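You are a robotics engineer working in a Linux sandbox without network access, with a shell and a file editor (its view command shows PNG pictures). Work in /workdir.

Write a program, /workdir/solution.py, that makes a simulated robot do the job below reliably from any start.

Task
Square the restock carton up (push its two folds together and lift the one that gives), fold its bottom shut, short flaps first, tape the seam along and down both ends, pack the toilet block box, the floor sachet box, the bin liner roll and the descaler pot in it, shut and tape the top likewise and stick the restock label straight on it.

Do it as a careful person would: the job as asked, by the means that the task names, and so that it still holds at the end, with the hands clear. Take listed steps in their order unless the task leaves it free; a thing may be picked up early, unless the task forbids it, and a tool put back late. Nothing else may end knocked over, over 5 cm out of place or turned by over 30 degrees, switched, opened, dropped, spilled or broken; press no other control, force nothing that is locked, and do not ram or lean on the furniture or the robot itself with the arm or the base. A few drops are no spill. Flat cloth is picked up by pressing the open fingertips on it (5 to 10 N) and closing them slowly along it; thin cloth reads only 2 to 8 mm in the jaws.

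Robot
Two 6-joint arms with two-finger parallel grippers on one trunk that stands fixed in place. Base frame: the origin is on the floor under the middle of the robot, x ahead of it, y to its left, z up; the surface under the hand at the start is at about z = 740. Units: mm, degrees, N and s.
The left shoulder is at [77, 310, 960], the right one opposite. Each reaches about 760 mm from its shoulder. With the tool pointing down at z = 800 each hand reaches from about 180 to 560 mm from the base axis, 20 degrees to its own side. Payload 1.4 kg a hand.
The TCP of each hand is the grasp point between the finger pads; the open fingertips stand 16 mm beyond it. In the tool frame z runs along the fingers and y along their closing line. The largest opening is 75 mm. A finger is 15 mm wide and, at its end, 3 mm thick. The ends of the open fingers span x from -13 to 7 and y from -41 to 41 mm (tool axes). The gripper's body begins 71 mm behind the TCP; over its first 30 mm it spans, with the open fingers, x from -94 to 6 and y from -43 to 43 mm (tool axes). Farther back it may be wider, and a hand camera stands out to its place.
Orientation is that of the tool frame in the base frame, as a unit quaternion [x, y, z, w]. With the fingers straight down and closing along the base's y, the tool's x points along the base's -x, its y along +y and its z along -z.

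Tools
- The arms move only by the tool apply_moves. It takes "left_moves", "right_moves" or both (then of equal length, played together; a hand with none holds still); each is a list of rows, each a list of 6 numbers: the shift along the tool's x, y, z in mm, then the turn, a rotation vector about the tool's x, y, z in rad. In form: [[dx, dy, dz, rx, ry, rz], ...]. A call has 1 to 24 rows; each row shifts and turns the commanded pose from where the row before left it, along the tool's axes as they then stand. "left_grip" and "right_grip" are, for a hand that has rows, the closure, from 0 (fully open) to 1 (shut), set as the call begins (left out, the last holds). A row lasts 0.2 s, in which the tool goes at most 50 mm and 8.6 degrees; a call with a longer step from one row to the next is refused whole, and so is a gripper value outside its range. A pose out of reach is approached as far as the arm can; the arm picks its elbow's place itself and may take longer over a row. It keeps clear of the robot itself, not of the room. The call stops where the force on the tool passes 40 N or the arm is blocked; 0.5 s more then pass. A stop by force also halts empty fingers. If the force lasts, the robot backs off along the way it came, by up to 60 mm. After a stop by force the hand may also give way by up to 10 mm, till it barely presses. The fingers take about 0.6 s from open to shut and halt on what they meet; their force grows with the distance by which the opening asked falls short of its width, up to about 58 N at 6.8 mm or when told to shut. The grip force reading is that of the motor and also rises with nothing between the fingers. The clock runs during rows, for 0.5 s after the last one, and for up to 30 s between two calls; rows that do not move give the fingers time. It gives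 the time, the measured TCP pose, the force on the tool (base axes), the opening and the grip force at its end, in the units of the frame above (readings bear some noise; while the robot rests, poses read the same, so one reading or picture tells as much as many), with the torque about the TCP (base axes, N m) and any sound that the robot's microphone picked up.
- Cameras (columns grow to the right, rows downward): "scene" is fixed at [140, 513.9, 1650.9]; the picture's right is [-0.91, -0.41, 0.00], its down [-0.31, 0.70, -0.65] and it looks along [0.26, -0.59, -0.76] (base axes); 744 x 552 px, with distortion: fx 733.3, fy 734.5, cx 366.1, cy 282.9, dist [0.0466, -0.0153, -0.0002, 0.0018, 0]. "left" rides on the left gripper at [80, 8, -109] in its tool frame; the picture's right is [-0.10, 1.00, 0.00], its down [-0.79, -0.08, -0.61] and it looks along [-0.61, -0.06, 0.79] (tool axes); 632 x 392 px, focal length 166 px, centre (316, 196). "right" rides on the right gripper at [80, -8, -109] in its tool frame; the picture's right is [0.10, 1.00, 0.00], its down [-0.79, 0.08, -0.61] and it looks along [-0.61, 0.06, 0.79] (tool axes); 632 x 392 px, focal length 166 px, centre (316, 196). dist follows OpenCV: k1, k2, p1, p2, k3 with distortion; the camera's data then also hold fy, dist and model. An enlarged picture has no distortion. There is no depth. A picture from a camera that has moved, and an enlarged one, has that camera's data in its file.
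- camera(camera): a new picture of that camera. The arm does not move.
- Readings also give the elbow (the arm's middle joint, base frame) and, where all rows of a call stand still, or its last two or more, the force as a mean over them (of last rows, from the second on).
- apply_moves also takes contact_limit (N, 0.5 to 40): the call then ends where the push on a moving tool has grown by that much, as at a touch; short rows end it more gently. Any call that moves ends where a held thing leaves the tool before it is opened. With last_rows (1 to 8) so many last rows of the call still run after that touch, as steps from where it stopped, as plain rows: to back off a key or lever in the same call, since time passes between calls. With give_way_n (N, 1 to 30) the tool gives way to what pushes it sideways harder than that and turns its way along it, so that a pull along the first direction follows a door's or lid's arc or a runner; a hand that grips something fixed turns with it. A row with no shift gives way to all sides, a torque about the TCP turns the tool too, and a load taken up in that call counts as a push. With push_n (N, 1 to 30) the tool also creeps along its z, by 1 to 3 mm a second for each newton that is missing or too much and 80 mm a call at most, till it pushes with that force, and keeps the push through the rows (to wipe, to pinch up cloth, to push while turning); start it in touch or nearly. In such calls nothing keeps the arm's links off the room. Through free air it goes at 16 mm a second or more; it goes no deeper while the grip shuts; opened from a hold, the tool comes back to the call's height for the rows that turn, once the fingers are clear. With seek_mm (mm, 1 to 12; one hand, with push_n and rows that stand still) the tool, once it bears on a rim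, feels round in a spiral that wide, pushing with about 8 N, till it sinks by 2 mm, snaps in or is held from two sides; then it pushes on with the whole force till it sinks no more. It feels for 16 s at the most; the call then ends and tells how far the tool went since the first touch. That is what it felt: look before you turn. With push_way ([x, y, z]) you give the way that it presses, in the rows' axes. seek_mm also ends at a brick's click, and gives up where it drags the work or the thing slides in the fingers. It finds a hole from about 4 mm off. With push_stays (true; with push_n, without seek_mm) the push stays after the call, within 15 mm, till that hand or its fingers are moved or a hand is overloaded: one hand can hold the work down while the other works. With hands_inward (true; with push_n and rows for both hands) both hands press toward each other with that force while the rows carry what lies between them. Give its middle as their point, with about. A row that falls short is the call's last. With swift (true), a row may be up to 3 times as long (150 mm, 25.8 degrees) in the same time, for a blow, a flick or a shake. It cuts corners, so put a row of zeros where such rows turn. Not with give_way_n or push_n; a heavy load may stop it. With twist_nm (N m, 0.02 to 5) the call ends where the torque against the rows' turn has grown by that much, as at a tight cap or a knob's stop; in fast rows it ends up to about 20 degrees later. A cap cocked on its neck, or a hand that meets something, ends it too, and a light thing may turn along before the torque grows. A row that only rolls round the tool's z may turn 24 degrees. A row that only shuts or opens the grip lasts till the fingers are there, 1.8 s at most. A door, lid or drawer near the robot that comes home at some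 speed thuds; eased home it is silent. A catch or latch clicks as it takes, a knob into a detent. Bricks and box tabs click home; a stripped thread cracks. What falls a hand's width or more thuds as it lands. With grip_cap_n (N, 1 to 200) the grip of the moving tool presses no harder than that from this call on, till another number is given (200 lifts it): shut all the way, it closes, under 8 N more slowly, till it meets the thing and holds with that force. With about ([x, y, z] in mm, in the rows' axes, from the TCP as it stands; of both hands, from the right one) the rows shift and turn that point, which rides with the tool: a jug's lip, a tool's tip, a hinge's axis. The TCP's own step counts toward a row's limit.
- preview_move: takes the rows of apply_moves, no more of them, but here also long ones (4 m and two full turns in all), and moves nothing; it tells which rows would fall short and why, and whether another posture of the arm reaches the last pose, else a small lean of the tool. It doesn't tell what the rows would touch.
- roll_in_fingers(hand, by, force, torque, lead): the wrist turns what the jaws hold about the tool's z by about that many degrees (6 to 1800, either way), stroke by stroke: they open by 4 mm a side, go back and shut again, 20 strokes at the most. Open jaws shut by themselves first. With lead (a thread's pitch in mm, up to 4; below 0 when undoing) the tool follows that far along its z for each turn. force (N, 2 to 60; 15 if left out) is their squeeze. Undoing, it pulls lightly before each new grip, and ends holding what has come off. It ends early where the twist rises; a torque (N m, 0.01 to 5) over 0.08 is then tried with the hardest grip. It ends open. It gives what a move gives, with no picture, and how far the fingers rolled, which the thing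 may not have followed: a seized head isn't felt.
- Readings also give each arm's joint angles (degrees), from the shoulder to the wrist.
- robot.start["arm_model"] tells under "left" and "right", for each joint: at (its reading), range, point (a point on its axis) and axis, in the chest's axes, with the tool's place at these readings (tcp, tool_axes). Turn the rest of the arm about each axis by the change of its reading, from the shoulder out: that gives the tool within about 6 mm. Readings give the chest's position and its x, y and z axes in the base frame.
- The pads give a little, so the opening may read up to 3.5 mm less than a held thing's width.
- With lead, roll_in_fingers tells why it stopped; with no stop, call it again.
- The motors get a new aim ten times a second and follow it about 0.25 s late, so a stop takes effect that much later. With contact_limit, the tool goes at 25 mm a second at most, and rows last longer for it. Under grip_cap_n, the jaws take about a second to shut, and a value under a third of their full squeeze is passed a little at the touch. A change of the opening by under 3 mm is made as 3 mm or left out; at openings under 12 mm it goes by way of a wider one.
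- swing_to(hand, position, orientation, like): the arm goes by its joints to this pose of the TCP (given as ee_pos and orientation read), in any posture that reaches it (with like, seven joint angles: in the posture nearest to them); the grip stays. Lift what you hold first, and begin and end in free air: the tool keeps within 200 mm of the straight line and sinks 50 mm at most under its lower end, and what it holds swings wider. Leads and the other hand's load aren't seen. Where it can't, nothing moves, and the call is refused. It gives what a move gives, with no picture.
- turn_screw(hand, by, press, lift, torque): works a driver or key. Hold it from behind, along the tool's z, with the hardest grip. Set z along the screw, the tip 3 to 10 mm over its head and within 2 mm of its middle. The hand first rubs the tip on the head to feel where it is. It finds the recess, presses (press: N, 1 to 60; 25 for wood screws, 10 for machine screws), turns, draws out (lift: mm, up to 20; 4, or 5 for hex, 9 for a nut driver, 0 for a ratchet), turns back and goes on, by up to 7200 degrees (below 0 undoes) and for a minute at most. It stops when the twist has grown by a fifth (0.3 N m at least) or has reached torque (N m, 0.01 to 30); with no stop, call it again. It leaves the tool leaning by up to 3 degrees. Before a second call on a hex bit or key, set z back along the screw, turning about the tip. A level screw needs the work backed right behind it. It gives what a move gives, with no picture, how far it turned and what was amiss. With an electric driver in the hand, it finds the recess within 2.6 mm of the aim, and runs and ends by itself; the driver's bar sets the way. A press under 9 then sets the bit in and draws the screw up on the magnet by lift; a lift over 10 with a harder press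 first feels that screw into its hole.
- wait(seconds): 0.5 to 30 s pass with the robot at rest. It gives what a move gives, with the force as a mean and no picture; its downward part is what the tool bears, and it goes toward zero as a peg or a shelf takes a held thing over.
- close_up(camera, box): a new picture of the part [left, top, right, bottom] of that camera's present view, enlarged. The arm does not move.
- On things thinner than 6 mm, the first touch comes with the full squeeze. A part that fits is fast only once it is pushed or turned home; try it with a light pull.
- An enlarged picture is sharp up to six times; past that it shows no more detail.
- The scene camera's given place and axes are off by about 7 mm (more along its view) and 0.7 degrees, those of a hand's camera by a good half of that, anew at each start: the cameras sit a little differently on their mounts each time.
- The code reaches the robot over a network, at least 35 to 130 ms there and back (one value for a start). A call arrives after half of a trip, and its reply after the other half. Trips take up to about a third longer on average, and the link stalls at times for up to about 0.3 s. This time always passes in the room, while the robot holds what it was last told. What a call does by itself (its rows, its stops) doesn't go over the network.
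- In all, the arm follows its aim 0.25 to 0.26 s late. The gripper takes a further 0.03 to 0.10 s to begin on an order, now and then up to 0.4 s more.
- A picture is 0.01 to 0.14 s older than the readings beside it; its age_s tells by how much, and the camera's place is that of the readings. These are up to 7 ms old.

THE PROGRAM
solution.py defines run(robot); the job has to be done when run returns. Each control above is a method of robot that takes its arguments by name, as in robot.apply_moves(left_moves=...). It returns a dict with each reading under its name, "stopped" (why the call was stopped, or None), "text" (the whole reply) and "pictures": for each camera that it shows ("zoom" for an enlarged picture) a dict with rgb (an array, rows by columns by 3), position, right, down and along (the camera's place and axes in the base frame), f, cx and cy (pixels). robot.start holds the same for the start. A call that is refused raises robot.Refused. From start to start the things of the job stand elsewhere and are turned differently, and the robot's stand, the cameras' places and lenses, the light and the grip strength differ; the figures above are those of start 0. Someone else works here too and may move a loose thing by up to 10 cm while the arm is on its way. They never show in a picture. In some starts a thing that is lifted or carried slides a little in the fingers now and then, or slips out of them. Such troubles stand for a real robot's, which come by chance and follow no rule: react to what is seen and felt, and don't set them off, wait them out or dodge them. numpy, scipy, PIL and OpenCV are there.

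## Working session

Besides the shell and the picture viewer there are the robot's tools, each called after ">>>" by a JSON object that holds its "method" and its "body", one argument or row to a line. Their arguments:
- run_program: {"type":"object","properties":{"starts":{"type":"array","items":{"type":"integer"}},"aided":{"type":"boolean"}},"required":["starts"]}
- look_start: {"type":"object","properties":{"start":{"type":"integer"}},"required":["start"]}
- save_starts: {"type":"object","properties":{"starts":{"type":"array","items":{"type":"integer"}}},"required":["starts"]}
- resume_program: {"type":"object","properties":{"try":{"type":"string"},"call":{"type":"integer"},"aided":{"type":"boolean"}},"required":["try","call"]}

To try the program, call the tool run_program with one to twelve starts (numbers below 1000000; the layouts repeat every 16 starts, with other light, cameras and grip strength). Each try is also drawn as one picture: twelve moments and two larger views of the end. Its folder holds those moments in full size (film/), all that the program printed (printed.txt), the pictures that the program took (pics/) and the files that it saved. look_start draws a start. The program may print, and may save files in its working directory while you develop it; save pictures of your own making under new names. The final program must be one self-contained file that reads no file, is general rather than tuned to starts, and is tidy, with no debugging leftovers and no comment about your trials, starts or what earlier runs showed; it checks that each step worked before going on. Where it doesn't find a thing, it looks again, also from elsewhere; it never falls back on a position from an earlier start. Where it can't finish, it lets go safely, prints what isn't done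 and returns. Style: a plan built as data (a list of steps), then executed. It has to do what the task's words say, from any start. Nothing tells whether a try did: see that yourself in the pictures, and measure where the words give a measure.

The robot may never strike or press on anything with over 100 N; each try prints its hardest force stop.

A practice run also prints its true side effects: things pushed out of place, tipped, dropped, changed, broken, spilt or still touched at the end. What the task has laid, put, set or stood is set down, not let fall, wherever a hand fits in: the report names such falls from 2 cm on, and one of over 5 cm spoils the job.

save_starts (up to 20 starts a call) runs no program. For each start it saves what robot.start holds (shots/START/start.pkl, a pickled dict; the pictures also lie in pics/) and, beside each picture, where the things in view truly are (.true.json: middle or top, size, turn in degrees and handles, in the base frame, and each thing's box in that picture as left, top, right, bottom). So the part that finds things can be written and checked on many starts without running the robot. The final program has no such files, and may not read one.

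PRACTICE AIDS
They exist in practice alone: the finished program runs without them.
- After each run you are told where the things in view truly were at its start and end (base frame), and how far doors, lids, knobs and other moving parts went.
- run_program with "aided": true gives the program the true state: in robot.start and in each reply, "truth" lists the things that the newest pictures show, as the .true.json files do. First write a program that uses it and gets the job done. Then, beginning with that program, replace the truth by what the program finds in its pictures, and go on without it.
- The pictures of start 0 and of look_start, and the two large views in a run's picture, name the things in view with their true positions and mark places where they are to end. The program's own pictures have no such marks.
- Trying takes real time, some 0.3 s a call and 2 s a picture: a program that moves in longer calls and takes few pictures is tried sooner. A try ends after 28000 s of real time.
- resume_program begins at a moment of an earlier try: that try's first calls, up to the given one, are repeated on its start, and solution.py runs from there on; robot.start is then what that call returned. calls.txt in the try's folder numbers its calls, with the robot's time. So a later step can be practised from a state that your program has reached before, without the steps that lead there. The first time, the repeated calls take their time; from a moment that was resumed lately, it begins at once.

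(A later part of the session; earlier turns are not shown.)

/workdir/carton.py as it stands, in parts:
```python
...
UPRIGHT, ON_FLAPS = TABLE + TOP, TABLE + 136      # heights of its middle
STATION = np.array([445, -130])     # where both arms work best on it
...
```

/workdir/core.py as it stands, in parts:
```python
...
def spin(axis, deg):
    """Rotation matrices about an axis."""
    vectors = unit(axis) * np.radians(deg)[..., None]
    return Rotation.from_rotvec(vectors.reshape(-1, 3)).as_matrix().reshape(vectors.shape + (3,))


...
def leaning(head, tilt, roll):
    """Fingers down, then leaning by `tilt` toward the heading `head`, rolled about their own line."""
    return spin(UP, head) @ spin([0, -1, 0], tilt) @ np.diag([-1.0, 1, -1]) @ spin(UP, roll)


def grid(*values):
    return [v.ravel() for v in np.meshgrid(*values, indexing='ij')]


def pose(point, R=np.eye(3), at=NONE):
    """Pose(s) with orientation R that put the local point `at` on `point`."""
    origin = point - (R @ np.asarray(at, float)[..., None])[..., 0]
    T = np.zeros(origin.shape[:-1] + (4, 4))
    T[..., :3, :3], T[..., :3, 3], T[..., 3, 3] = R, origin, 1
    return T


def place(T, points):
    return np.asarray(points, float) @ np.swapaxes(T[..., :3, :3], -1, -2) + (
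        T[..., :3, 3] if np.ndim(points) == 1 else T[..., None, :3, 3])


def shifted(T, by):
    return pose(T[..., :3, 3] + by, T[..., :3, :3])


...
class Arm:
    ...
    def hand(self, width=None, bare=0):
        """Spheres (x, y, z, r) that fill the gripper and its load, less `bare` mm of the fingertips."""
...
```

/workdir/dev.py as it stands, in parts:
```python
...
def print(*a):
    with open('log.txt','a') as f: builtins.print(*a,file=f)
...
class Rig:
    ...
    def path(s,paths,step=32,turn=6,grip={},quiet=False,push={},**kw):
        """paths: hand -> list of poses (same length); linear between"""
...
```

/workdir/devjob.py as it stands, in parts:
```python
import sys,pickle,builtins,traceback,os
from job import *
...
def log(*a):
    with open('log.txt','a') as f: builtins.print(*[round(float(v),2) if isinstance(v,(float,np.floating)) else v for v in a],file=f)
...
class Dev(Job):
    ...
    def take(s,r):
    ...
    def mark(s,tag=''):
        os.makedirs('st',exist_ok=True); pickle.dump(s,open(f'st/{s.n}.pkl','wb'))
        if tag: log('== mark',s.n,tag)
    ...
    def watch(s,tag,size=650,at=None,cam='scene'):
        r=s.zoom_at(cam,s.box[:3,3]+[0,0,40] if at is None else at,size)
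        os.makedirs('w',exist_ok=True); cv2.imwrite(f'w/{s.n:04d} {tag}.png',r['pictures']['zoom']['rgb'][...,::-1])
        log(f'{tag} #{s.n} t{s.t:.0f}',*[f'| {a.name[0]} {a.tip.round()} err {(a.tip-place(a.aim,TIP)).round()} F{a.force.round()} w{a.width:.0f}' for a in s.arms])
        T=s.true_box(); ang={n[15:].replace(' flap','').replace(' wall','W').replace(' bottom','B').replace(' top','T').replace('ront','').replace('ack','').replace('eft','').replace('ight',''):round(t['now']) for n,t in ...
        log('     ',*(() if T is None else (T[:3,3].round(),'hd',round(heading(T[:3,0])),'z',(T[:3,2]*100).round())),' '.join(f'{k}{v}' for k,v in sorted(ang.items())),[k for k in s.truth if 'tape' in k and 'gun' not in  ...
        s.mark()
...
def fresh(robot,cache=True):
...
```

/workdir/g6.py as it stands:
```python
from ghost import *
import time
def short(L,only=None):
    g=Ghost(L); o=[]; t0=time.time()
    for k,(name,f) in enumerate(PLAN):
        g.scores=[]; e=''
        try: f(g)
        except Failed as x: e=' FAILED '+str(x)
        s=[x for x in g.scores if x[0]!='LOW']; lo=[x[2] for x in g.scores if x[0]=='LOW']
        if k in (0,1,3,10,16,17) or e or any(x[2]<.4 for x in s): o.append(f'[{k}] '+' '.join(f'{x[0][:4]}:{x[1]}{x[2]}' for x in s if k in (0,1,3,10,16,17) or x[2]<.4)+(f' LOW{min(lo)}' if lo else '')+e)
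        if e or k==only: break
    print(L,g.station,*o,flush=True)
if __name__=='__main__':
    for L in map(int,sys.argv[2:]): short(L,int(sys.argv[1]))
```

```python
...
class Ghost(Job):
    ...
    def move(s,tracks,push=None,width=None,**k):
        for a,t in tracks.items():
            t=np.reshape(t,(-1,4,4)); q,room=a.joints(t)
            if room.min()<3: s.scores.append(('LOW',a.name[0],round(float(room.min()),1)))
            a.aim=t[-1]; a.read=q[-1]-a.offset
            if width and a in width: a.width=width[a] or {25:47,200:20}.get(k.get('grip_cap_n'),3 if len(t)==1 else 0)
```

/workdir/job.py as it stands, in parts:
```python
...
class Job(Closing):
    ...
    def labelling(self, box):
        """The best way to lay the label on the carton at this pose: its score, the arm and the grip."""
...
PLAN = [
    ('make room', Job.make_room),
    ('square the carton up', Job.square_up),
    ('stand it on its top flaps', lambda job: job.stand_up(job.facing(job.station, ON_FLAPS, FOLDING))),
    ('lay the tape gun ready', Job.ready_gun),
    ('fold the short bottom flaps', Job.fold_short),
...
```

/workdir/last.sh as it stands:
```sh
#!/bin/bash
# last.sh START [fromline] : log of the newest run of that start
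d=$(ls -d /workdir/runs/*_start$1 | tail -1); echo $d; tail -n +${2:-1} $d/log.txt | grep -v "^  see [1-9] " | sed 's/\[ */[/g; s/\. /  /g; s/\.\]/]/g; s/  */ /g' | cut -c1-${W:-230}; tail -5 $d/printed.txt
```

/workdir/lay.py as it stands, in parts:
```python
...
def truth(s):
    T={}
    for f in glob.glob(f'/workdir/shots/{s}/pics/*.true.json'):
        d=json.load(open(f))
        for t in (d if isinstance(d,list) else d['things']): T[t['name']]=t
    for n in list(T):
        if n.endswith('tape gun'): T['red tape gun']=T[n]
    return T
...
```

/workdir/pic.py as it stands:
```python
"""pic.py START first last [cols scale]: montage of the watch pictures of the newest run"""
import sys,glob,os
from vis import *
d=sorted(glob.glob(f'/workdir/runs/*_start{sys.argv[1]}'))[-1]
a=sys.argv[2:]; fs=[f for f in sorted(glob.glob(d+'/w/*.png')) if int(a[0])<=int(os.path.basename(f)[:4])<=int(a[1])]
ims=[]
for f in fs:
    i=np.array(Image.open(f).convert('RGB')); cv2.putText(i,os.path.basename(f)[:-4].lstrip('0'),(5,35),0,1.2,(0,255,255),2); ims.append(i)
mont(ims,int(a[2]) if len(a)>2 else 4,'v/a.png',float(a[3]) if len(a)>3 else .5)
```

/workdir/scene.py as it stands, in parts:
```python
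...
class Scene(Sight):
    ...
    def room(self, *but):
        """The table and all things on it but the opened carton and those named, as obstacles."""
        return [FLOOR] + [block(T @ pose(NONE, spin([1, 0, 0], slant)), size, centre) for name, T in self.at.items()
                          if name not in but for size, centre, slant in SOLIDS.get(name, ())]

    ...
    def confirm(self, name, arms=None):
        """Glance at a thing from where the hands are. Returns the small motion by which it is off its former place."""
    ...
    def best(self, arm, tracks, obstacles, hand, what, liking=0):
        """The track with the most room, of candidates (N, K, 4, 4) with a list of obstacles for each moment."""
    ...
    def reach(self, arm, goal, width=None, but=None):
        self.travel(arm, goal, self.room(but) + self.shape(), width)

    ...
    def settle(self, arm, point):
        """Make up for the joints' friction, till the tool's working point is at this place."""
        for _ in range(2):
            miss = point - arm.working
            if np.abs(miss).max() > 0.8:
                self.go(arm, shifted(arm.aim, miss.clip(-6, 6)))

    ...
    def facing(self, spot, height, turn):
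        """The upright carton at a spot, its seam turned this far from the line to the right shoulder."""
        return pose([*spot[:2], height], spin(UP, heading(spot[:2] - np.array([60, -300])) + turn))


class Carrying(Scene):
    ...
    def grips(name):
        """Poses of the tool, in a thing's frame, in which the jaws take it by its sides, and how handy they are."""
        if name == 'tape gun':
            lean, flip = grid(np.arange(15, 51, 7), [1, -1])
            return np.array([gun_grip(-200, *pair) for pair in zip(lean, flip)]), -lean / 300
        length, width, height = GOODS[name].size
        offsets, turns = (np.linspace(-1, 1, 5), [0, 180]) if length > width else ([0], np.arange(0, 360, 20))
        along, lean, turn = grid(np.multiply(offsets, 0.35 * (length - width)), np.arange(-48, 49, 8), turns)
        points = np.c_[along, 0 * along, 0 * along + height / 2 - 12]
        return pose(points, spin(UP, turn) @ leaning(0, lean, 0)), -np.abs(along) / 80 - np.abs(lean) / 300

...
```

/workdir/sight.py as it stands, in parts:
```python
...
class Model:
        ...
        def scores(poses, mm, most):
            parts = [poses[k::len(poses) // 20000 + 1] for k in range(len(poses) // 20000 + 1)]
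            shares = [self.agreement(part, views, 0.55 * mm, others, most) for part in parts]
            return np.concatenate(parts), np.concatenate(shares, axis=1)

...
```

```bash
cd /workdir && python3 - <<'E'
s=open('scene.py').read()
s=s.replace('''        along, lean, turn = grid(np.multiply(offsets, 0.35 * (length - width)), np.arange(-48, 49, 8), turns)
        points = np.c_[along, 0 * along, 0 * along + height / 2 - 12]
        return pose(points, spin(UP, turn) @ leaning(0, lean, 0)), -np.abs(along) / 80 - np.abs(lean) / 300''','''        cants = [-20, 0, 20] if name == 'bin liner roll' else [0]
        along, lean, cant, turn = grid(np.multiply(offsets, 0.35 * (length - width)), np.arange(-48, 49, 8), cants, turns)
        points = np.c_[along, 0 * along, height / 2 - 12 + np.abs(cant) / 10]
        R = spin(UP, turn) @ spin([1, 0, 0], cant) @ leaning(0, lean, 0)
        return pose(points, R), -np.abs(along) / 80 - np.abs(lean) / 300 - np.abs(cant) / 100''')
open('scene.py','w').write(s)
s=open('ghost.py').read()
s=s.replace("if room.min()<3: s.scores.append(('LOW',a.name[0],round(float(room.min()),1)))","if room.min()<3:\n                s.scores.append(('LOW',a.name[0],round(float(room.min()),1)))\n                if room.min()<1 and os.environ.get('V'): print('   low',a.name,q[room.argmin()],[f.lineno for f in traceback.extract_stack() if f.filename.endswith(('job.py','scene.py'))])")
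s=s.replace("import sys,","import os,traceback,sys,")
open('ghost.py','w').write(s)
E
V=1 python3 g6.py 1 0 5 14
cat > solution.py <<'E'
import sys; sys.path.insert(0,'/workdir')
from devjob import *
def label(self):
    score, arm, grip = self.labelling(self.facing(STATION,UPRIGHT,80))
    log(arm.name,score,grip[:3,2])
    other=self.other(arm)
    self.reach(arm, self.at['label'] @ grip @ pose(-50 * UP), 26)
    self.confirm('label', [arm])
    self.take(self.robot.wait(seconds=.5)); self.confirm('label', [arm])
    pick = self.at['label'] @ grip; c=self.at['label'][:3,3]
    def w(tag):
        self.watch(tag,330,(arm.tip+c)/2 if np.linalg.norm(arm.tip-c)<200 else arm.tip); self.watch(tag,260,place(arm.now,[0,0,40]),arm.name)
        log([(k,t['centre'],t['yaw'],t['tilt'],t['size']) for k,t in self.truth.items() if 'restock label' in k])
    self.go(arm, pick, mm=10)
    self.settle(arm, place(pick, TIP)); w('at')
    self.go(arm, arm.aim, width=0); w('pinched')
    for h in (20,50,90,140):
        self.go(arm, shifted(pick, h * UP), mm=6); w(f'up{h}')
    flat=self.at['flat carton']
    x,turn,tilt=grid([-150,-100,-50,0],np.arange(0,360,20),[0,10,20,30])
    puts=flat@pose(np.c_[x,0*x,0*x+14],spin(UP,turn)@spin([-1,0,0],tilt),[0,-40,0])@grip
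    put=self.best(arm,np.stack([shifted(puts,100*UP),puts],1),[[],[]],arm.hand(10,50),'put',-tilt/20)[1]
    self.reach(arm,shifted(put,110*UP)); w('over')
    for h in (70,40,15,0):
        self.go(arm, shifted(put, h * UP), mm=6); w(f'down{h}')
    self.go(arm,arm.aim,width=12); w('open')
    self.go(arm,put@pose(-50*UP),mm=8); w('back')
    self.go(arm,shifted(arm.aim,60*UP),mm=8); w('up')
@guard
def run(robot):
    j=fresh(robot); j.mark('stock')
    if os.getcwd().endswith('t9'): return label(j)
    for k,(name,f) in enumerate(PLAN):
        log('#####',k,name,'t',j.t); f(j); j.mark(name)
E
```

```text
0 [ 440. -130.] [0] carr:t0.81 carr:b0.19 [1] squa:b1.04
   low left [ 11.6  71.4  13.8 102.7  54.7 -15.6] [153]
5 [ 430. -140.] [0] carr:t0.42 move:l1.1 move:r1.84 [1] squa:b1.07 LOW-24.0
   low right [  1.8  39.2  54.9  88.1  65.1 -21.2] [158]
14 [ 440. -130.] [0] carr:t0.81 [1] squa:b0.89 LOW-0.1
```

>>> {"method": "run_program", "body": {
  "starts": [9,2],
  "aided": true
}}

```text
start 9: the program ran to its end; ended at 22 s after 24 calls; force stops 0; side effects: restock label is still touched; picture: runs/058_start9/film.png
truly, at the start (base frame, mm): restock carton middle [520.0, -235.0, 742.0], turned -90.0 degrees; toilet block box middle [388.0, -42.0, 760.0], turned -91.0 degrees; restock carton inside top [475.0, -235.0, 828.0], turned -90.0 degrees; floor sachet box middle [515.0, -21.0, 758.0], turned 132.0 degrees; bin liner roll middle [508.0, 161.0, 758.0], turned -145.0 degrees; descaler pot middle [609.0, 25.0, 760.0], turned 66.0 degrees; restock label middle [695.0, 15.0, 815.0], turned -90.0 degrees; restock carton left bottom flap middle [430.0, -200.0, 749.0], turned to 0.0 degrees (shut 90.0, open 0.0); restock carton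 front bottom flap middle [426.0, -235.0, 742.0], turned to 0.0 degrees (shut 90.0, open 0.0); restock carton left wall middle [520.0, -200.0, 749.0], turned to 2.0 degrees (shut 90.0, open 0.0); restock carton back bottom flap middle [426.0, -405.0, 752.0], turned to 0.0 degrees (shut 90.0, open 0.0); restock carton back wall middle [520.0, -405.0, 752.0], turned to 178.0 degrees (shut 90.0, open 0.0); restock carton left top flap middle [610.0, -200.0, 749.0], turned to 0.0 degrees (shut 90.0, open 0.0); restock carton front top flap middle [614.0, -235.0, 742.0], turned to 0.0 degrees (shut 90.0, open 0.0); restock carton back top flap middle [614.0, -405.0, 752.0], turned to 0.0 degrees (shut 90.0, open 0.0)
truly, at the end (base frame, mm): restock carton middle [520.0, -235.0, 742.0], turned -90.0 degrees; toilet block box middle [388.0, -42.0, 760.0], turned -91.0 degrees; restock carton inside top [475.0, -235.0, 828.0], turned -90.0 degrees; floor sachet box middle [515.0, -21.0, 758.0], turned 132.0 degrees; bin liner roll middle [508.0, 161.0, 758.0], turned -145.0 degrees; descaler pot middle [609.0, 25.0, 760.0], turned 66.0 degrees; restock label middle [570.0, -209.0, 843.0], turned -129.0 degrees; restock carton left wall middle [520.0, -200.0, 749.0], turned to 2.0 degrees (shut 90.0, open 0.0); restock carton left top flap middle [610.0, -200.0, 749.0], turned to 0.0 degrees (shut 90.0, open 0.0); restock carton front top flap middle [614.0, -235.0, 742.0], turned to 0.0 degrees (shut 90.0, open 0.0); restock carton left bottom flap middle [430.0, -200.0, 749.0], turned to 0.0 degrees (shut 90.0, open 0.0); restock carton front bottom flap middle [426.0, -235.0, 742.0], turned to 0.0 degrees (shut 90.0, open 0.0); restock carton back wall middle [520.0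, -405.0, 752.0], turned to 178.0 degrees (shut 90.0, open 0.0); restock carton back top flap middle [614.0, -405.0, 752.0], turned to 0.0 degrees (shut 90.0, open 0.0); restock carton back bottom flap middle [426.0, -405.0, 752.0], turned to 0.0 degrees (shut 90.0, open 0.0); label feeder middle [721.0, 15.0, 777.0], turned -90.0 degrees
truly, parts that move: restock carton left bottom flap turns from 90 (shut) to 0 (open) degrees: 0 at the start, 0 to 0 on the way, 0 at the end; restock carton front bottom flap turns from 90 (shut) to 0 (open) degrees: 0 at the start, 0 to 0 on the way, 0 at the end; restock carton left wall turns from 90 (shut) to 0 (open) degrees: 2 at the start, 2 to 2 on the way, 2 at the end; restock carton back bottom flap turns from 90 (shut) to 0 (open) degrees: 0 at the start, 0 to 0 on the way, 0 at the end; restock carton back wall turns from 90 (shut) to 0 (open) degrees: 178 at the start, 178 to 178 on the way, 178 at the end; restock carton left top flap turns from 90 (shut) to 0 (open) degrees: 0 at the start, 0 to 0 on the way, 0 at the end; restock carton front top flap turns from 90 (shut) to 0 (open) degrees: 0 at the start, 0 to 0 on the way, 0 at the end; restock carton back top flap turns from 90 (shut) to 0 (open) degrees: 0 at the start, 0 to 0 on the way, 0 at the end

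start 2: the program ran to its end; ended at 398 s after 203 calls; force stops 0; side effects: restock carton is still touched; picture: runs/058_start2/film.png
truly, at the start (base frame, mm): restock carton middle [373.0, -120.0, 742.0], turned -97.0 degrees; toilet block box middle [296.0, 132.0, 760.0], turned -75.0 degrees; restock carton inside top [329.0, -114.0, 828.0], turned -97.0 degrees; floor sachet box middle [403.0, 83.0, 758.0], turned -142.0 degrees; bin liner roll middle [275.0, 302.0, 758.0], turned -86.0 degrees; descaler pot middle [372.0, 310.0, 760.0], turned 21.0 degrees; restock label middle [579.0, 194.0, 815.0], turned -105.0 degrees; restock carton left bottom flap middle [288.0, -74.0, 749.0], turned to 0.0 degrees (shut 90.0, open 0.0); restock carton front bottom flap middle [280.0, -108.0, 742.0], turned to 0.0 degrees (shut 90.0, open 0.0); restock carton left wall middle [378.0, -85.0, 749.0], turned to 2.0 degrees (shut 90.0, open 0.0); restock carton back bottom flap middle [258.0, -277.0, 752.0], turned to 0.0 degrees (shut 90.0, open 0.0); label feeder middle [604.0, 187.0, 777.0], turned -105.0 degrees; restock carton left top flap middle [467.0, -97.0, 749.0], turned to 0.0 degrees (shut 90.0, open 0.0); restock carton front top flap middle [466.0, -132.0, 742.0], turned to 0.0 degrees (shut 90.0, open 0.0); restock carton back wall middle [352.0, -288.0, 752.0], turned to 178.0 degrees (shut 90.0, open 0.0); restock carton right bottom flap middle [258.0, -312.0, 745.0], turned to -0.0 degrees (shut 90.0, open 0.0)
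truly, at the end (base frame, mm): restock carton middle [213.0, -322.0, 828.0], turned -70.0 degrees; toilet block box middle [284.0, 182.0, 760.0], turned -68.0 degrees; floor sachet box middle [439.0, 224.0, 758.0], turned 100.0 degrees; bin liner roll middle [275.0, 302.0, 758.0], turned -86.0 degrees; descaler pot middle [372.0, 310.0, 760.0], turned 21.0 degrees; restock label middle [579.0, 194.0, 815.0], turned -105.0 degrees; restock carton back wall middle [301.0, -328.0, 977.0], turned to 92.3 degrees (shut 90.0, open 0.0); restock carton back top flap middle [376.0, -291.0, 934.0], turned to 1.2 degrees (shut 90.0, open 0.0); restock carton left top flap middle [288.0, -177.0, 885.0], turned to -0.3 degrees (shut 90.0, open 0.0); restock carton left wall middle [216.0, -213.0, 926.0], turned to 87.7 degrees (shut 90.0, open 0.0); restock carton left bottom flap middle [192.0, -271.0, 938.0], turned to 88.9 degrees (shut 90.0, open 0.0); restock carton back bottom flap middle [222.0, -360.0, 987.0], turned to 45.9 degrees (shut 90.0, open 0.0); restock carton front bottom flap middle [168.0, -352.0, 892.0], turned to 51.7 degrees (shut 90.0, open 0.0); restock carton right bottom flap middle [247.0, -416.0, 910.0], turned to 88.8 degrees (shut 90.0, open 0.0); restock carton front top flap middle [288.0, -285.0, 784.0], turned to -0.9 degrees (shut 90.0, open 0.0); restock carton right top flap middle [370.0, -401.0, 838.0], turned to 1.0 degrees (shut 90.0, open 0.0)
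truly, parts that move: restock carton left bottom flap turns from 90 (shut) to 0 (open) degrees: 0 at the start, 0 to 140.8 on the way, 88.9 at the end; restock carton front bottom flap turns from 90 (shut) to 0 (open) degrees: 0 at the start, -1.5 to 90.3 on the way, 51.7 at the end; restock carton left wall turns from 90 (shut) to 0 (open) degrees: 2 at the start, 2 to 135 on the way, 87.7 at the end; restock carton back bottom flap turns from 90 (shut) to 0 (open) degrees: 0 at the start, -2.6 to 90.3 on the way, 45.9 at the end; restock carton left top flap turns from 90 (shut) to 0 (open) degrees: 0 at the start, -0.3 to 1.4 on the way, -0.3 at the end; restock carton front top flap turns from 90 (shut) to 0 (open) degrees: 0 at the start, -2.5 to 1.8 on the way, -0.9 at the end; restock carton back wall turns from 90 (shut) to 0 (open) degrees: 178 at the start, 45 to 178 on the way, 92.3 at the end; restock carton right bottom flap turns from 90 (shut) to 0 (open) degrees: -0 at the start, -0 to 135.1 on the way, 88.8 at the end
```

```bash
cd /workdir; W=170 ./last.sh 2 | tail -n +8; python3 pic.py 2 40 300 5 .42; cp v/a.png v/b.png; grep -v "^      \[" runs/058_start9/log.txt | cut -c1-200 | uniq | head -50;  python3 pic.py 9 0 300 4 .5
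```

```text
lowered #12 t23 | l [439 211 753] err [-2 1 -3] F[-0 1 1] w48 | r [304 -452 988] err [-0 -0 0] F[2 -1 1] w75
 [365 -225 728] hd 88 z [92 -2 39] bB0 bW178 lT0 lW2 rB0 rT0 rW2 
== mark 14 make room
##### 1 square the carton up t 25.2
 square both score 1.33
 table [386.8 9.2 745.3] [336.5 -425.7 745.9]
 7.0 [2.5 -1.4 -1.3]
 7.0 [0.8 -1.4 -0.3]
lifted #33 t54 | l [385 8 746] err [-1 -2 1] F[2 9 7] w0 | r [341 -350 852] err [-1 5 3] F[-0 -8 0] w40
 [360 -200 777] hd 83 z [99 -12 0] bB0 bT0 bW147 lB0 lT0 lW33 rB0 rT0 rW33 
 403.11 389.0
pressed #37 t61 | l [401 140 913] err [-0 2 -2] F[-1 -2 -2] w0 | r [360 -209 928] err [2 8 14] F[-0 -1 17] w39
 [372 -106 829] hd 84 z [99 -11 0] bB0 bT0 bW88 lB0 lT0 lW92 rB0 rT0 rW92 
over #39 t66 | l [402 141 914] err [-0 2 -2] F[-0 0 -2] w0 | r [389 -93 880] err [17 2 25] F[-3 -8 18] w40
 [383 -44 795] hd 81 z [99 -15 -1] bB0 bT0 bW45 fT0 lB0 lW135 rB0 rT0 rW135 
== mark 44 square the carton up
##### 2 stand it on its top flaps t 74.3
 stand up right score 1.57 top 70 z [0.7 -0 -0.7]
pinched #52 t94 | l [303 453 989] err [-1 2 1] F[1 0 -1] w0 | r [463 -183 1024] err [-0 -1 -4] F[-3 -1 1] w3
 [474 -168 895] hd 84 z [75 -6 -65] bB-3 bT0 bW99 fB0 lB0 lW81 rB0 rT0 rW81 
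tipped #55 t100 | l [303 453 989] err [-1 2 2] F[1 -0 -2] w0 | r [415 -141 1017] err [-1 1 -4] F[-6 -4 -4] w3
 [363 -135 897] hd 97 z [35 5 -94] bB1 bT0 bW96 fB0 lB0 lW84 rB0 rT0 rW84 
== mark 61 stand it on its top flaps
##### 3 lay the tape gun ready t 110.1
 carry tape gun score 0.98 right [600 -510] 30
gripped #67 t120 | l [303 454 990] err [-1 2 2] F[1 -0 -0] w0 | r [387 -551 756] err [-2 0 -1] F[-2 2 2] w22
 [419 -127 877] hd 96 z [-2 0 -100] bT0 fT1 rB0 rT0 rW82 
lowered #73 t127 | l [303 454 990] err [-1 2 3] F[0 -1 -0] w0 | r [413 -582 758] err [-1 -3 1] F[-2 2 2] w22
 rB0 rT0 rW82 
== mark 75 lay the tape gun ready
##### 4 fold the short bottom flaps t 129.1
 fold a short flap left score 0.95 z [0.5 -0.5 -0.7] [0.5 -0.4 -0.8]
 fold a short flap right score 1.43 z [0.3 0.5 -0.8] [0.2 0.3 -0.9]
short in #80 t144 | l [407 -62 882] err [-2 9 -9] F[-4 3 2] w0 | r [427 -206 885] err [-4 -8 -6] F[-7 -1 1] w0
 [417 -137 876] hd 98 z [0 0 -100] bB-2 bW92 fB-2 lB141 lT0 lW88 rB135 rT0 rW88 
free #82 t146 | l [407 -60 960] err [1 1 -6] F[0 -2 -3] w0 | r [430 -209 966] err [-2 -1 0] F[-2 1 -3] w0
 [414 -130 876] hd 98 z [-0 -0 -100] bB-1 bW92 fB-1 lB74 lT0 lW88 rB71 rT0 rW88 
== mark 85 fold the short bottom flaps
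##### 5 fold the near bottom flap t 147.4
 hold the short flaps right score 1.5 room 23.0 z [-0.1 0.6 -0.8]
 bend a long flap left score 0.56 room 16.0 z [0.2 -1 -0.2]
bent #96 t174 | l [371 -48 953] err [-1 0 0] F[-4 2 7] w3 | r [420 -85 1019] err [-2 -0 -1] F[-0 1 -2] w0
 [416 -129 876] hd 98 z [-1 0 -100] bB-1 bW92 fB65 fT0 lB89 lT0 lW88 rB87 rW88 
turned #100 t182 | l [335 -94 959] err [1 1 -2] F[-1 -1 7] w3 | r [420 -85 1019] err [-2 -0 -1] F[1 -1 -2] w0
 [424 -123 876] hd 137 z [-1 -0 -100] bB-1 bW92 fB56 fT2 lB89 lT0 lW88 rB86 rW88 
 fold a long flap right score 1.86 z [0.4 0 -0.9] [0.4 0 -0.9]
near shut #109 t197 | l [297 -49 969] err [0 -1 2] F[1 -3 -2] w30 | r [465 -188 933] err [-3 -1 1] F[-2 -0 11] w0
 [427 -121 876] hd 137 z [-0 -0 -100] bB-1 bW92 fB90 fT0 lB90 lW88 rB90 rT0 rW88 
== mark 109 fold the near bottom flap
##### 6 fold the far bottom flap t 196.7
 bend a long flap left score 0.28 room 35.0 z [0.6 -0.6 -0.5]
bent #118 t213 | l [383 -38 945] err [-0 3 -2] F[1 -0 8] w3 | r [465 -189 933] err [-3 -2 1] F[-1 -0 12] w0
 [427 -123 876] hd 138 z [0 0 -100] bB71 bW92 fB90 lB90 lT0 lW88 rB90 rT0 rW88 
 hold the flaps left score 1.11 room 35.0 z [0.4 -0.3 -0.9]
held #126 t229 | l [367 -61 934] err [1 6 4] F[0 2 20] w44 | r [466 -189 971] err [-2 -2 -1] F[-4 -1 -4] w0
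 [425 -124 876] hd 138 z [0 0 -100] bB89 bT0 bW92 fB90 lB90 lT0 lW88 rB90 rW88 
 see 10 carton 2 [425 -123 876] 139 [70 21] ERR [1 2 -0] 1.0
== mark 129 fold the far bottom flap
##### 7 tape the bottom t 231.8
 see 11 tape gun 1 [601 -510 769] 31 [75 51] ERR [-2 2 0] 0.7
gripped #135 t246 | l [366 -62 934] err [1 5 4] F[-1 3 20] w44 | r [414 -580 754] err [-3 -0 -2] F[0 -1 3] w22
 [425 -125 876] hd 138 z [0 0 -100] bB90 bT0 bW92 fB90 lB90 lT0 lW88 rB90 
(-133.0, -12.0, 80.0, 5.0, -0.7) #139 roller [-133 1.3 -15.8] err [-0 1.3 -3.8] gam 80 tilt [1 0.6] F [-2.8 1.1 -8.5] w 21.8 L [84 -8 58] rip 1 
(-114.0, 11.0, 90.0, 0.5, 0.5) #140 roller [-129.9 -2.4 14.1] err [-15.9 -2.4 3.1] gam 92 tilt [1.3 -0.6] F [-8.1 -4.2 0.3] w 21.8 L [84 -7 58] rip 0 
(10.0, 11.0, 95.0, 0.5, 7.0) #141 roller [-99.4 17.2 11 ] err [-109.4 17.2 0 ] gam 109 tilt [10.1 0.6] F [-13.5 -0.6 -0.1] w 22.6 L [102 -8 59] rip 0 
 hold the carton left score 1.55 room 31.0 z [-0.1 -0.6 -0.8]
half #147 t276 | l [384 -24 932] err [-5 -5 1] F[-4 1 7] w0 | r [437 -129 1093] err [-2 -12 -43] F[5 -2 -1] w22
 [326 -24 876] hd 123 z [1 0 -100] bB90 bT2 bW92 fB53 lB90 lW88 rB90 rW88 
 >> 148 281.8 ['heard: snap']
(114.0, 11.0, 130.0, 0.5, 1.0) #149 roller [64.6 45.8 6.3] err [-49.4 45.8 -4.7] gam 137 tilt [6.9 5.8] F [-5.2 4.8 -2.9] w 21.8 L [118 -43 56] rip 0 SNAP
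(143.0, -18.0, 155.0, 0.0, 0.0) #150 roller [133.3 -5.2 14 ] err [-9.7 -5.2 32 ] gam 158 tilt [-2.7 -1.7] F [-3.1 -4 4.7] w 21.8 L [118 -44 55] rip 0 
(134.0, -64.0, 155.0, -4.5, 0.5) #151 roller [96 6.8 5.4] err [-38 6.8 69.4] gam 169 tilt [-0.4 0.8] F [0.8 -2.2 10 ] w 22.2 L [119 -44 54] rip 0 
(136.2, -62.0, 130.0, -4.5, 0.0) #152 roller [67.6 8.5 9.6] err [-68.6 8.5 71.6] gam 143 tilt [5.8 -3.6] F [0.2 2.4 3.7] w 22.4 L [119 -44 54] rip 0 
(139.9, -62.0, 122.0, -4.5, 0.0) #153 roller [63.5 1.5 12.3] err [-76.4 1.5 74.3] gam 134 tilt [7.1 -5.9] F [0.4 2.1 3.6] w 22.4 L [119 -44 54] rip 0 
(143.2, -62.0, 114.0, -4.5, 0.0) #154 roller [56.4 -8.6 14.4] err [-86.8 -8.6 76.4] gam 127 tilt [8.1 -8.1] F [-0.1 0.2 2.5] w 22.4 L [119 -44 54] rip 0 
(165.0, 35.0, 115.0, 0.0, 0.0) #156 roller [165.3 1.3 36 ] err [0.3 1.3 1 ] gam 115 tilt [0.1 0 ] F [0 0 -6.6] w 21.8 L [118 -44 57] rip 0 
taped #159 t307 | l [387 -19 969] err [-3 -0 -2] F[-4 3 -3] w0 | r [270 27 1155] err [-1 -2 2] F[0 1 -5] w22
 [317 2 876] hd 103 z [1 -0 -100] bB53 bT2 bW92 fB37 lB89 lW88 rB89 rW88 
lowered #166 t325 | l [302 453 988] err [-2 1 1] F[3 1 0] w0 | r [412 -581 756] err [-4 -3 -0] F[2 -3 1] w22
 [316 7 876] hd 99 z [-1 1 -100] bB43 lB89 lT1 lW88 
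 see 12 carton 1 [382 -155 876] 128 [39 16] ERR [66 -161 -0] 29.1
== mark 170 tape the bottom
##### 8 lay the carton on its side t 332.0
 turn the carton left score 0.99 room 18.0 z [0.7 -0.6 -0.3]
 turn the carton right score 1.5 room 28.0 z [0.3 0.8 -0.5]
 >> 172 340.9 ['the right upper arm leant on something, up to 5 N']
turned #178 t353 | l [420 -21 932] err [4 -10 4] F[-5 1 2] w75 | r [479 -224 958] err [-15 25 2] F[-5 1 1] w0
 [240 -240 902] hd 90 z [69 -0 -72] bB46 bT1 bW90 lB87 lT0 lW90 rT1 rW90 
set down #182 t358 | l [407 12 855] err [-2 2 -2] F[3 -2 -3] w75 | r [499 -270 884] err [-2 0 -1] F[-5 4 0] w0
 [240 -241 901] hd 90 z [70 0 -71] bT1 bW90 lT0 lW90 rT1 rW90 
 see 13 carton 2 [374 -184 827] 135 [64 6] ERR [133 57 -75] 45.2
 see 14 carton 4 [362 -235 827] 79 [76 9] ERR [122 6 -75] -10.8
 see 15 carton 4 [341 -242 827] 90 [70 20] ERR [100 -1 -75] 0.2
== mark 191 lay the carton on its side
##### 9 stand it on its bottom t 367.4
 stand up right score 1.63 top 80 z [0.7 0 -0.7]
 see 16 carton 1 [318 -197 827] 101 [45 1] ERR [98 83 -99] 4.6
 see 17 carton 1 [253 -319 827] 112 [31 15] ERR [-4 6 -75] 2.5
 see 18 carton 2 [374 -280 827] 105 [53 11] ERR [117 45 -75] -4.7
 see 19 carton 3 [365 -282 827] 106 [58 8] ERR [108 43 -75] -4.3
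 see 20 carton 3 [344 -299 827] 78 [70 6] ERR [87 26 -75] -31.7
ame)
 ~^^^
 File "/workdir/job.py", line 495, in <lambda>
 ('stand it on its bottom', lambda job: job.stand_up(job.facing(job.station, UPRIGHT, PACKING))),
 ~~~~~~~~~~~~^^^^^^^^^^^^^^^^^^^^^^^^^^^^^^^^^^^^^^^^^^^
 File "/workdir/job.py", line 191, in stand_up
 track[:5] = self.confirm('carton', [arm]) @ track[:5]
 ~~~~~~~~~~~~^^^^^^^^^^^^^^^^^
 File "/workdir/scene.py", line 71, in confirm
 self.look(name, 130, 45, arms)
 ~~~~~~~~~^^^^^^^^^^^^^^^^^^^^^
 File "/workdir/scene.py", line 64, in look
 raise Failed(f'the {name} is not to be found')
core.Failed: the carton is not to be found

== mark 0 stock
left 0.71 [ 0.2  0.8 -0.5]
  see 1 label 1 [695.   8. 815.] -91 [78. 45.] ERR [-0. -7.  0.] -0.5
  see 2 label 1 [695.   7. 815.] -90 [78. 44.] ERR [-0. -8.  0.] -0.3
at #7 t10 | l [655.   7. 815.] err [ 0. -0.  1.] F[-7.  4.  3.] w25 | r [ 319. -225.  944.] err [ 0. -0. -0.] F[-0. -1.  1.] w75
at #8 t10 | l [655.   7. 815.] err [ 0. -0.  1.] F[-7.  4.  3.] w25 | r [ 319. -225.  944.] err [ 0. -0. -0.] F[-0. -1.  1.] w75
[('restock label', [695.0, 15.0, 815.0], -90.0, 0, [91.0, 114.0, 0.0])]
pinched #10 t11 | l [659.   6. 826.] err [ 5. -1. 12.] F[-5.  3.  3.] w0 | r [ 318. -225.  944.] err [-0. -0. -0.] F[-0.  1. -0.] w75
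pinched #11 t11 | l [659.   6. 826.] err [ 5. -1. 12.] F[-5.  3.  3.] w0 | r [ 318. -225.  944.] err [-0. -0. -0.] F[-0.  1. -0.] w75
[('restock label', [699.0, 11.0, 826.0], -93.0, 5, [91.0, 114.0, 0.0])]
up20 #13 t12 | l [657.   8. 831.] err [ 2.  1. -4.] F[ 3. -2. -3.] w0 | r [ 318. -225.  944.] err [-0. -0. -0.] F[1. 1. 0.] w75
up20 #14 t12 | l [657.   8. 831.] err [ 2.  1. -4.] F[ 3. -2. -3.] w0 | r [ 318. -225.  944.] err [-0. -0. -0.] F[1. 1. 0.] w75
[('restock label', [696.0, 13.0, 828.0], -94.0, 7, [91.0, 114.0, 0.0])]
up50 #16 t14 | l [655.   9. 861.] err [ 1.  1. -4.] F[ 2. -0. -4.] w0 | r [ 318. -225.  944.] err [-0. -0. -0.] F[0. 0. 1.] w75
up50 #17 t14 | l [655.   9. 861.] err [ 1.  1. -4.] F[ 2. -0. -4.] w0 | r [ 318. -225.  944.] err [-0. -0. -0.] F[0. 0. 1.] w75
[('restock label', [690.0, 14.0, 843.0], -94.0, 28, [91.0, 114.0, 0.0])]
up90 #19 t16 | l [654.  10. 898.] err [-0.  2. -7.] F[ 0.  0. -3.] w0 | r [ 318. -225.  944.] err [-0. -0. -0.] F[0. 0. 0.] w75
up90 #20 t16 | l [654.  10. 898.] err [-0.  2. -7.] F[ 0.  0. -3.] w0 | r [ 318. -225.  944.] err [-0. -0. -0.] F[0. 0. 0.] w75
[('restock label', [682.0, 17.0, 868.0], -94.0, 42, [91.0, 114.0, 0.0])]
up140 #22 t19 | l [655.  10. 948.] err [ 0.  2. -7.] F[-3.  2. -3.] w0 | r [ 318. -225.  944.] err [-0. -0. -0.] F[-1.  0.  1.] w75
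up140 #23 t19 | l [655.  10. 948.] err [ 0.  2. -7.] F[-3.  2. -3.] w0 | r [ 318. -225.  944.] err [-0. -0. -0.] F[-1.  0.  1.] w75
[('restock label', [683.0, 17.0, 918.0], -94.0, 42, [91.0, 114.0, 0.0])]
   put left score 1.32 room 20.0 z [ 0.4 -0.7 -0.6]
  >> 24 21.5 ['left hand out of reach, approached as far as the arm can: row 8 (row 8: the arm would meet the other arm; short by 8.0 mm and 1.0 degrees)']
ile "/workdir/core.py", line 405, in travel
    self.go(arm, way, push=NONE, width=width, mm=40, deg=7)
    ~~~~~~~^^^^^^^^^^^^^^^^^^^^^^^^^^^^^^^^^^^^^^^^^^^^^^^^
  File "/workdir/core.py", line 398, in go
    self.move({arm: track}, None if push is None else {arm: np.asarray(push, float)},
    ~~~~~~~~~^^^^^^^^^^^^^^^^^^^^^^^^^^^^^^^^^^^^^^^^^^^^^^^^^^^^^^^^^^^^^^^^^^^^^^^^
              None if width is None else {arm: width}, **options)
              ^^^^^^^^^^^^^^^^^^^^^^^^^^^^^^^^^^^^^^^^^^^^^^^^^^^
  File "/workdir/core.py", line 379, in move
    raise Failed(f"the robot stopped: {reply['stopped'] or 'a pose was out of reach'}")
core.Failed: the robot stopped: a pose was out of reach
```

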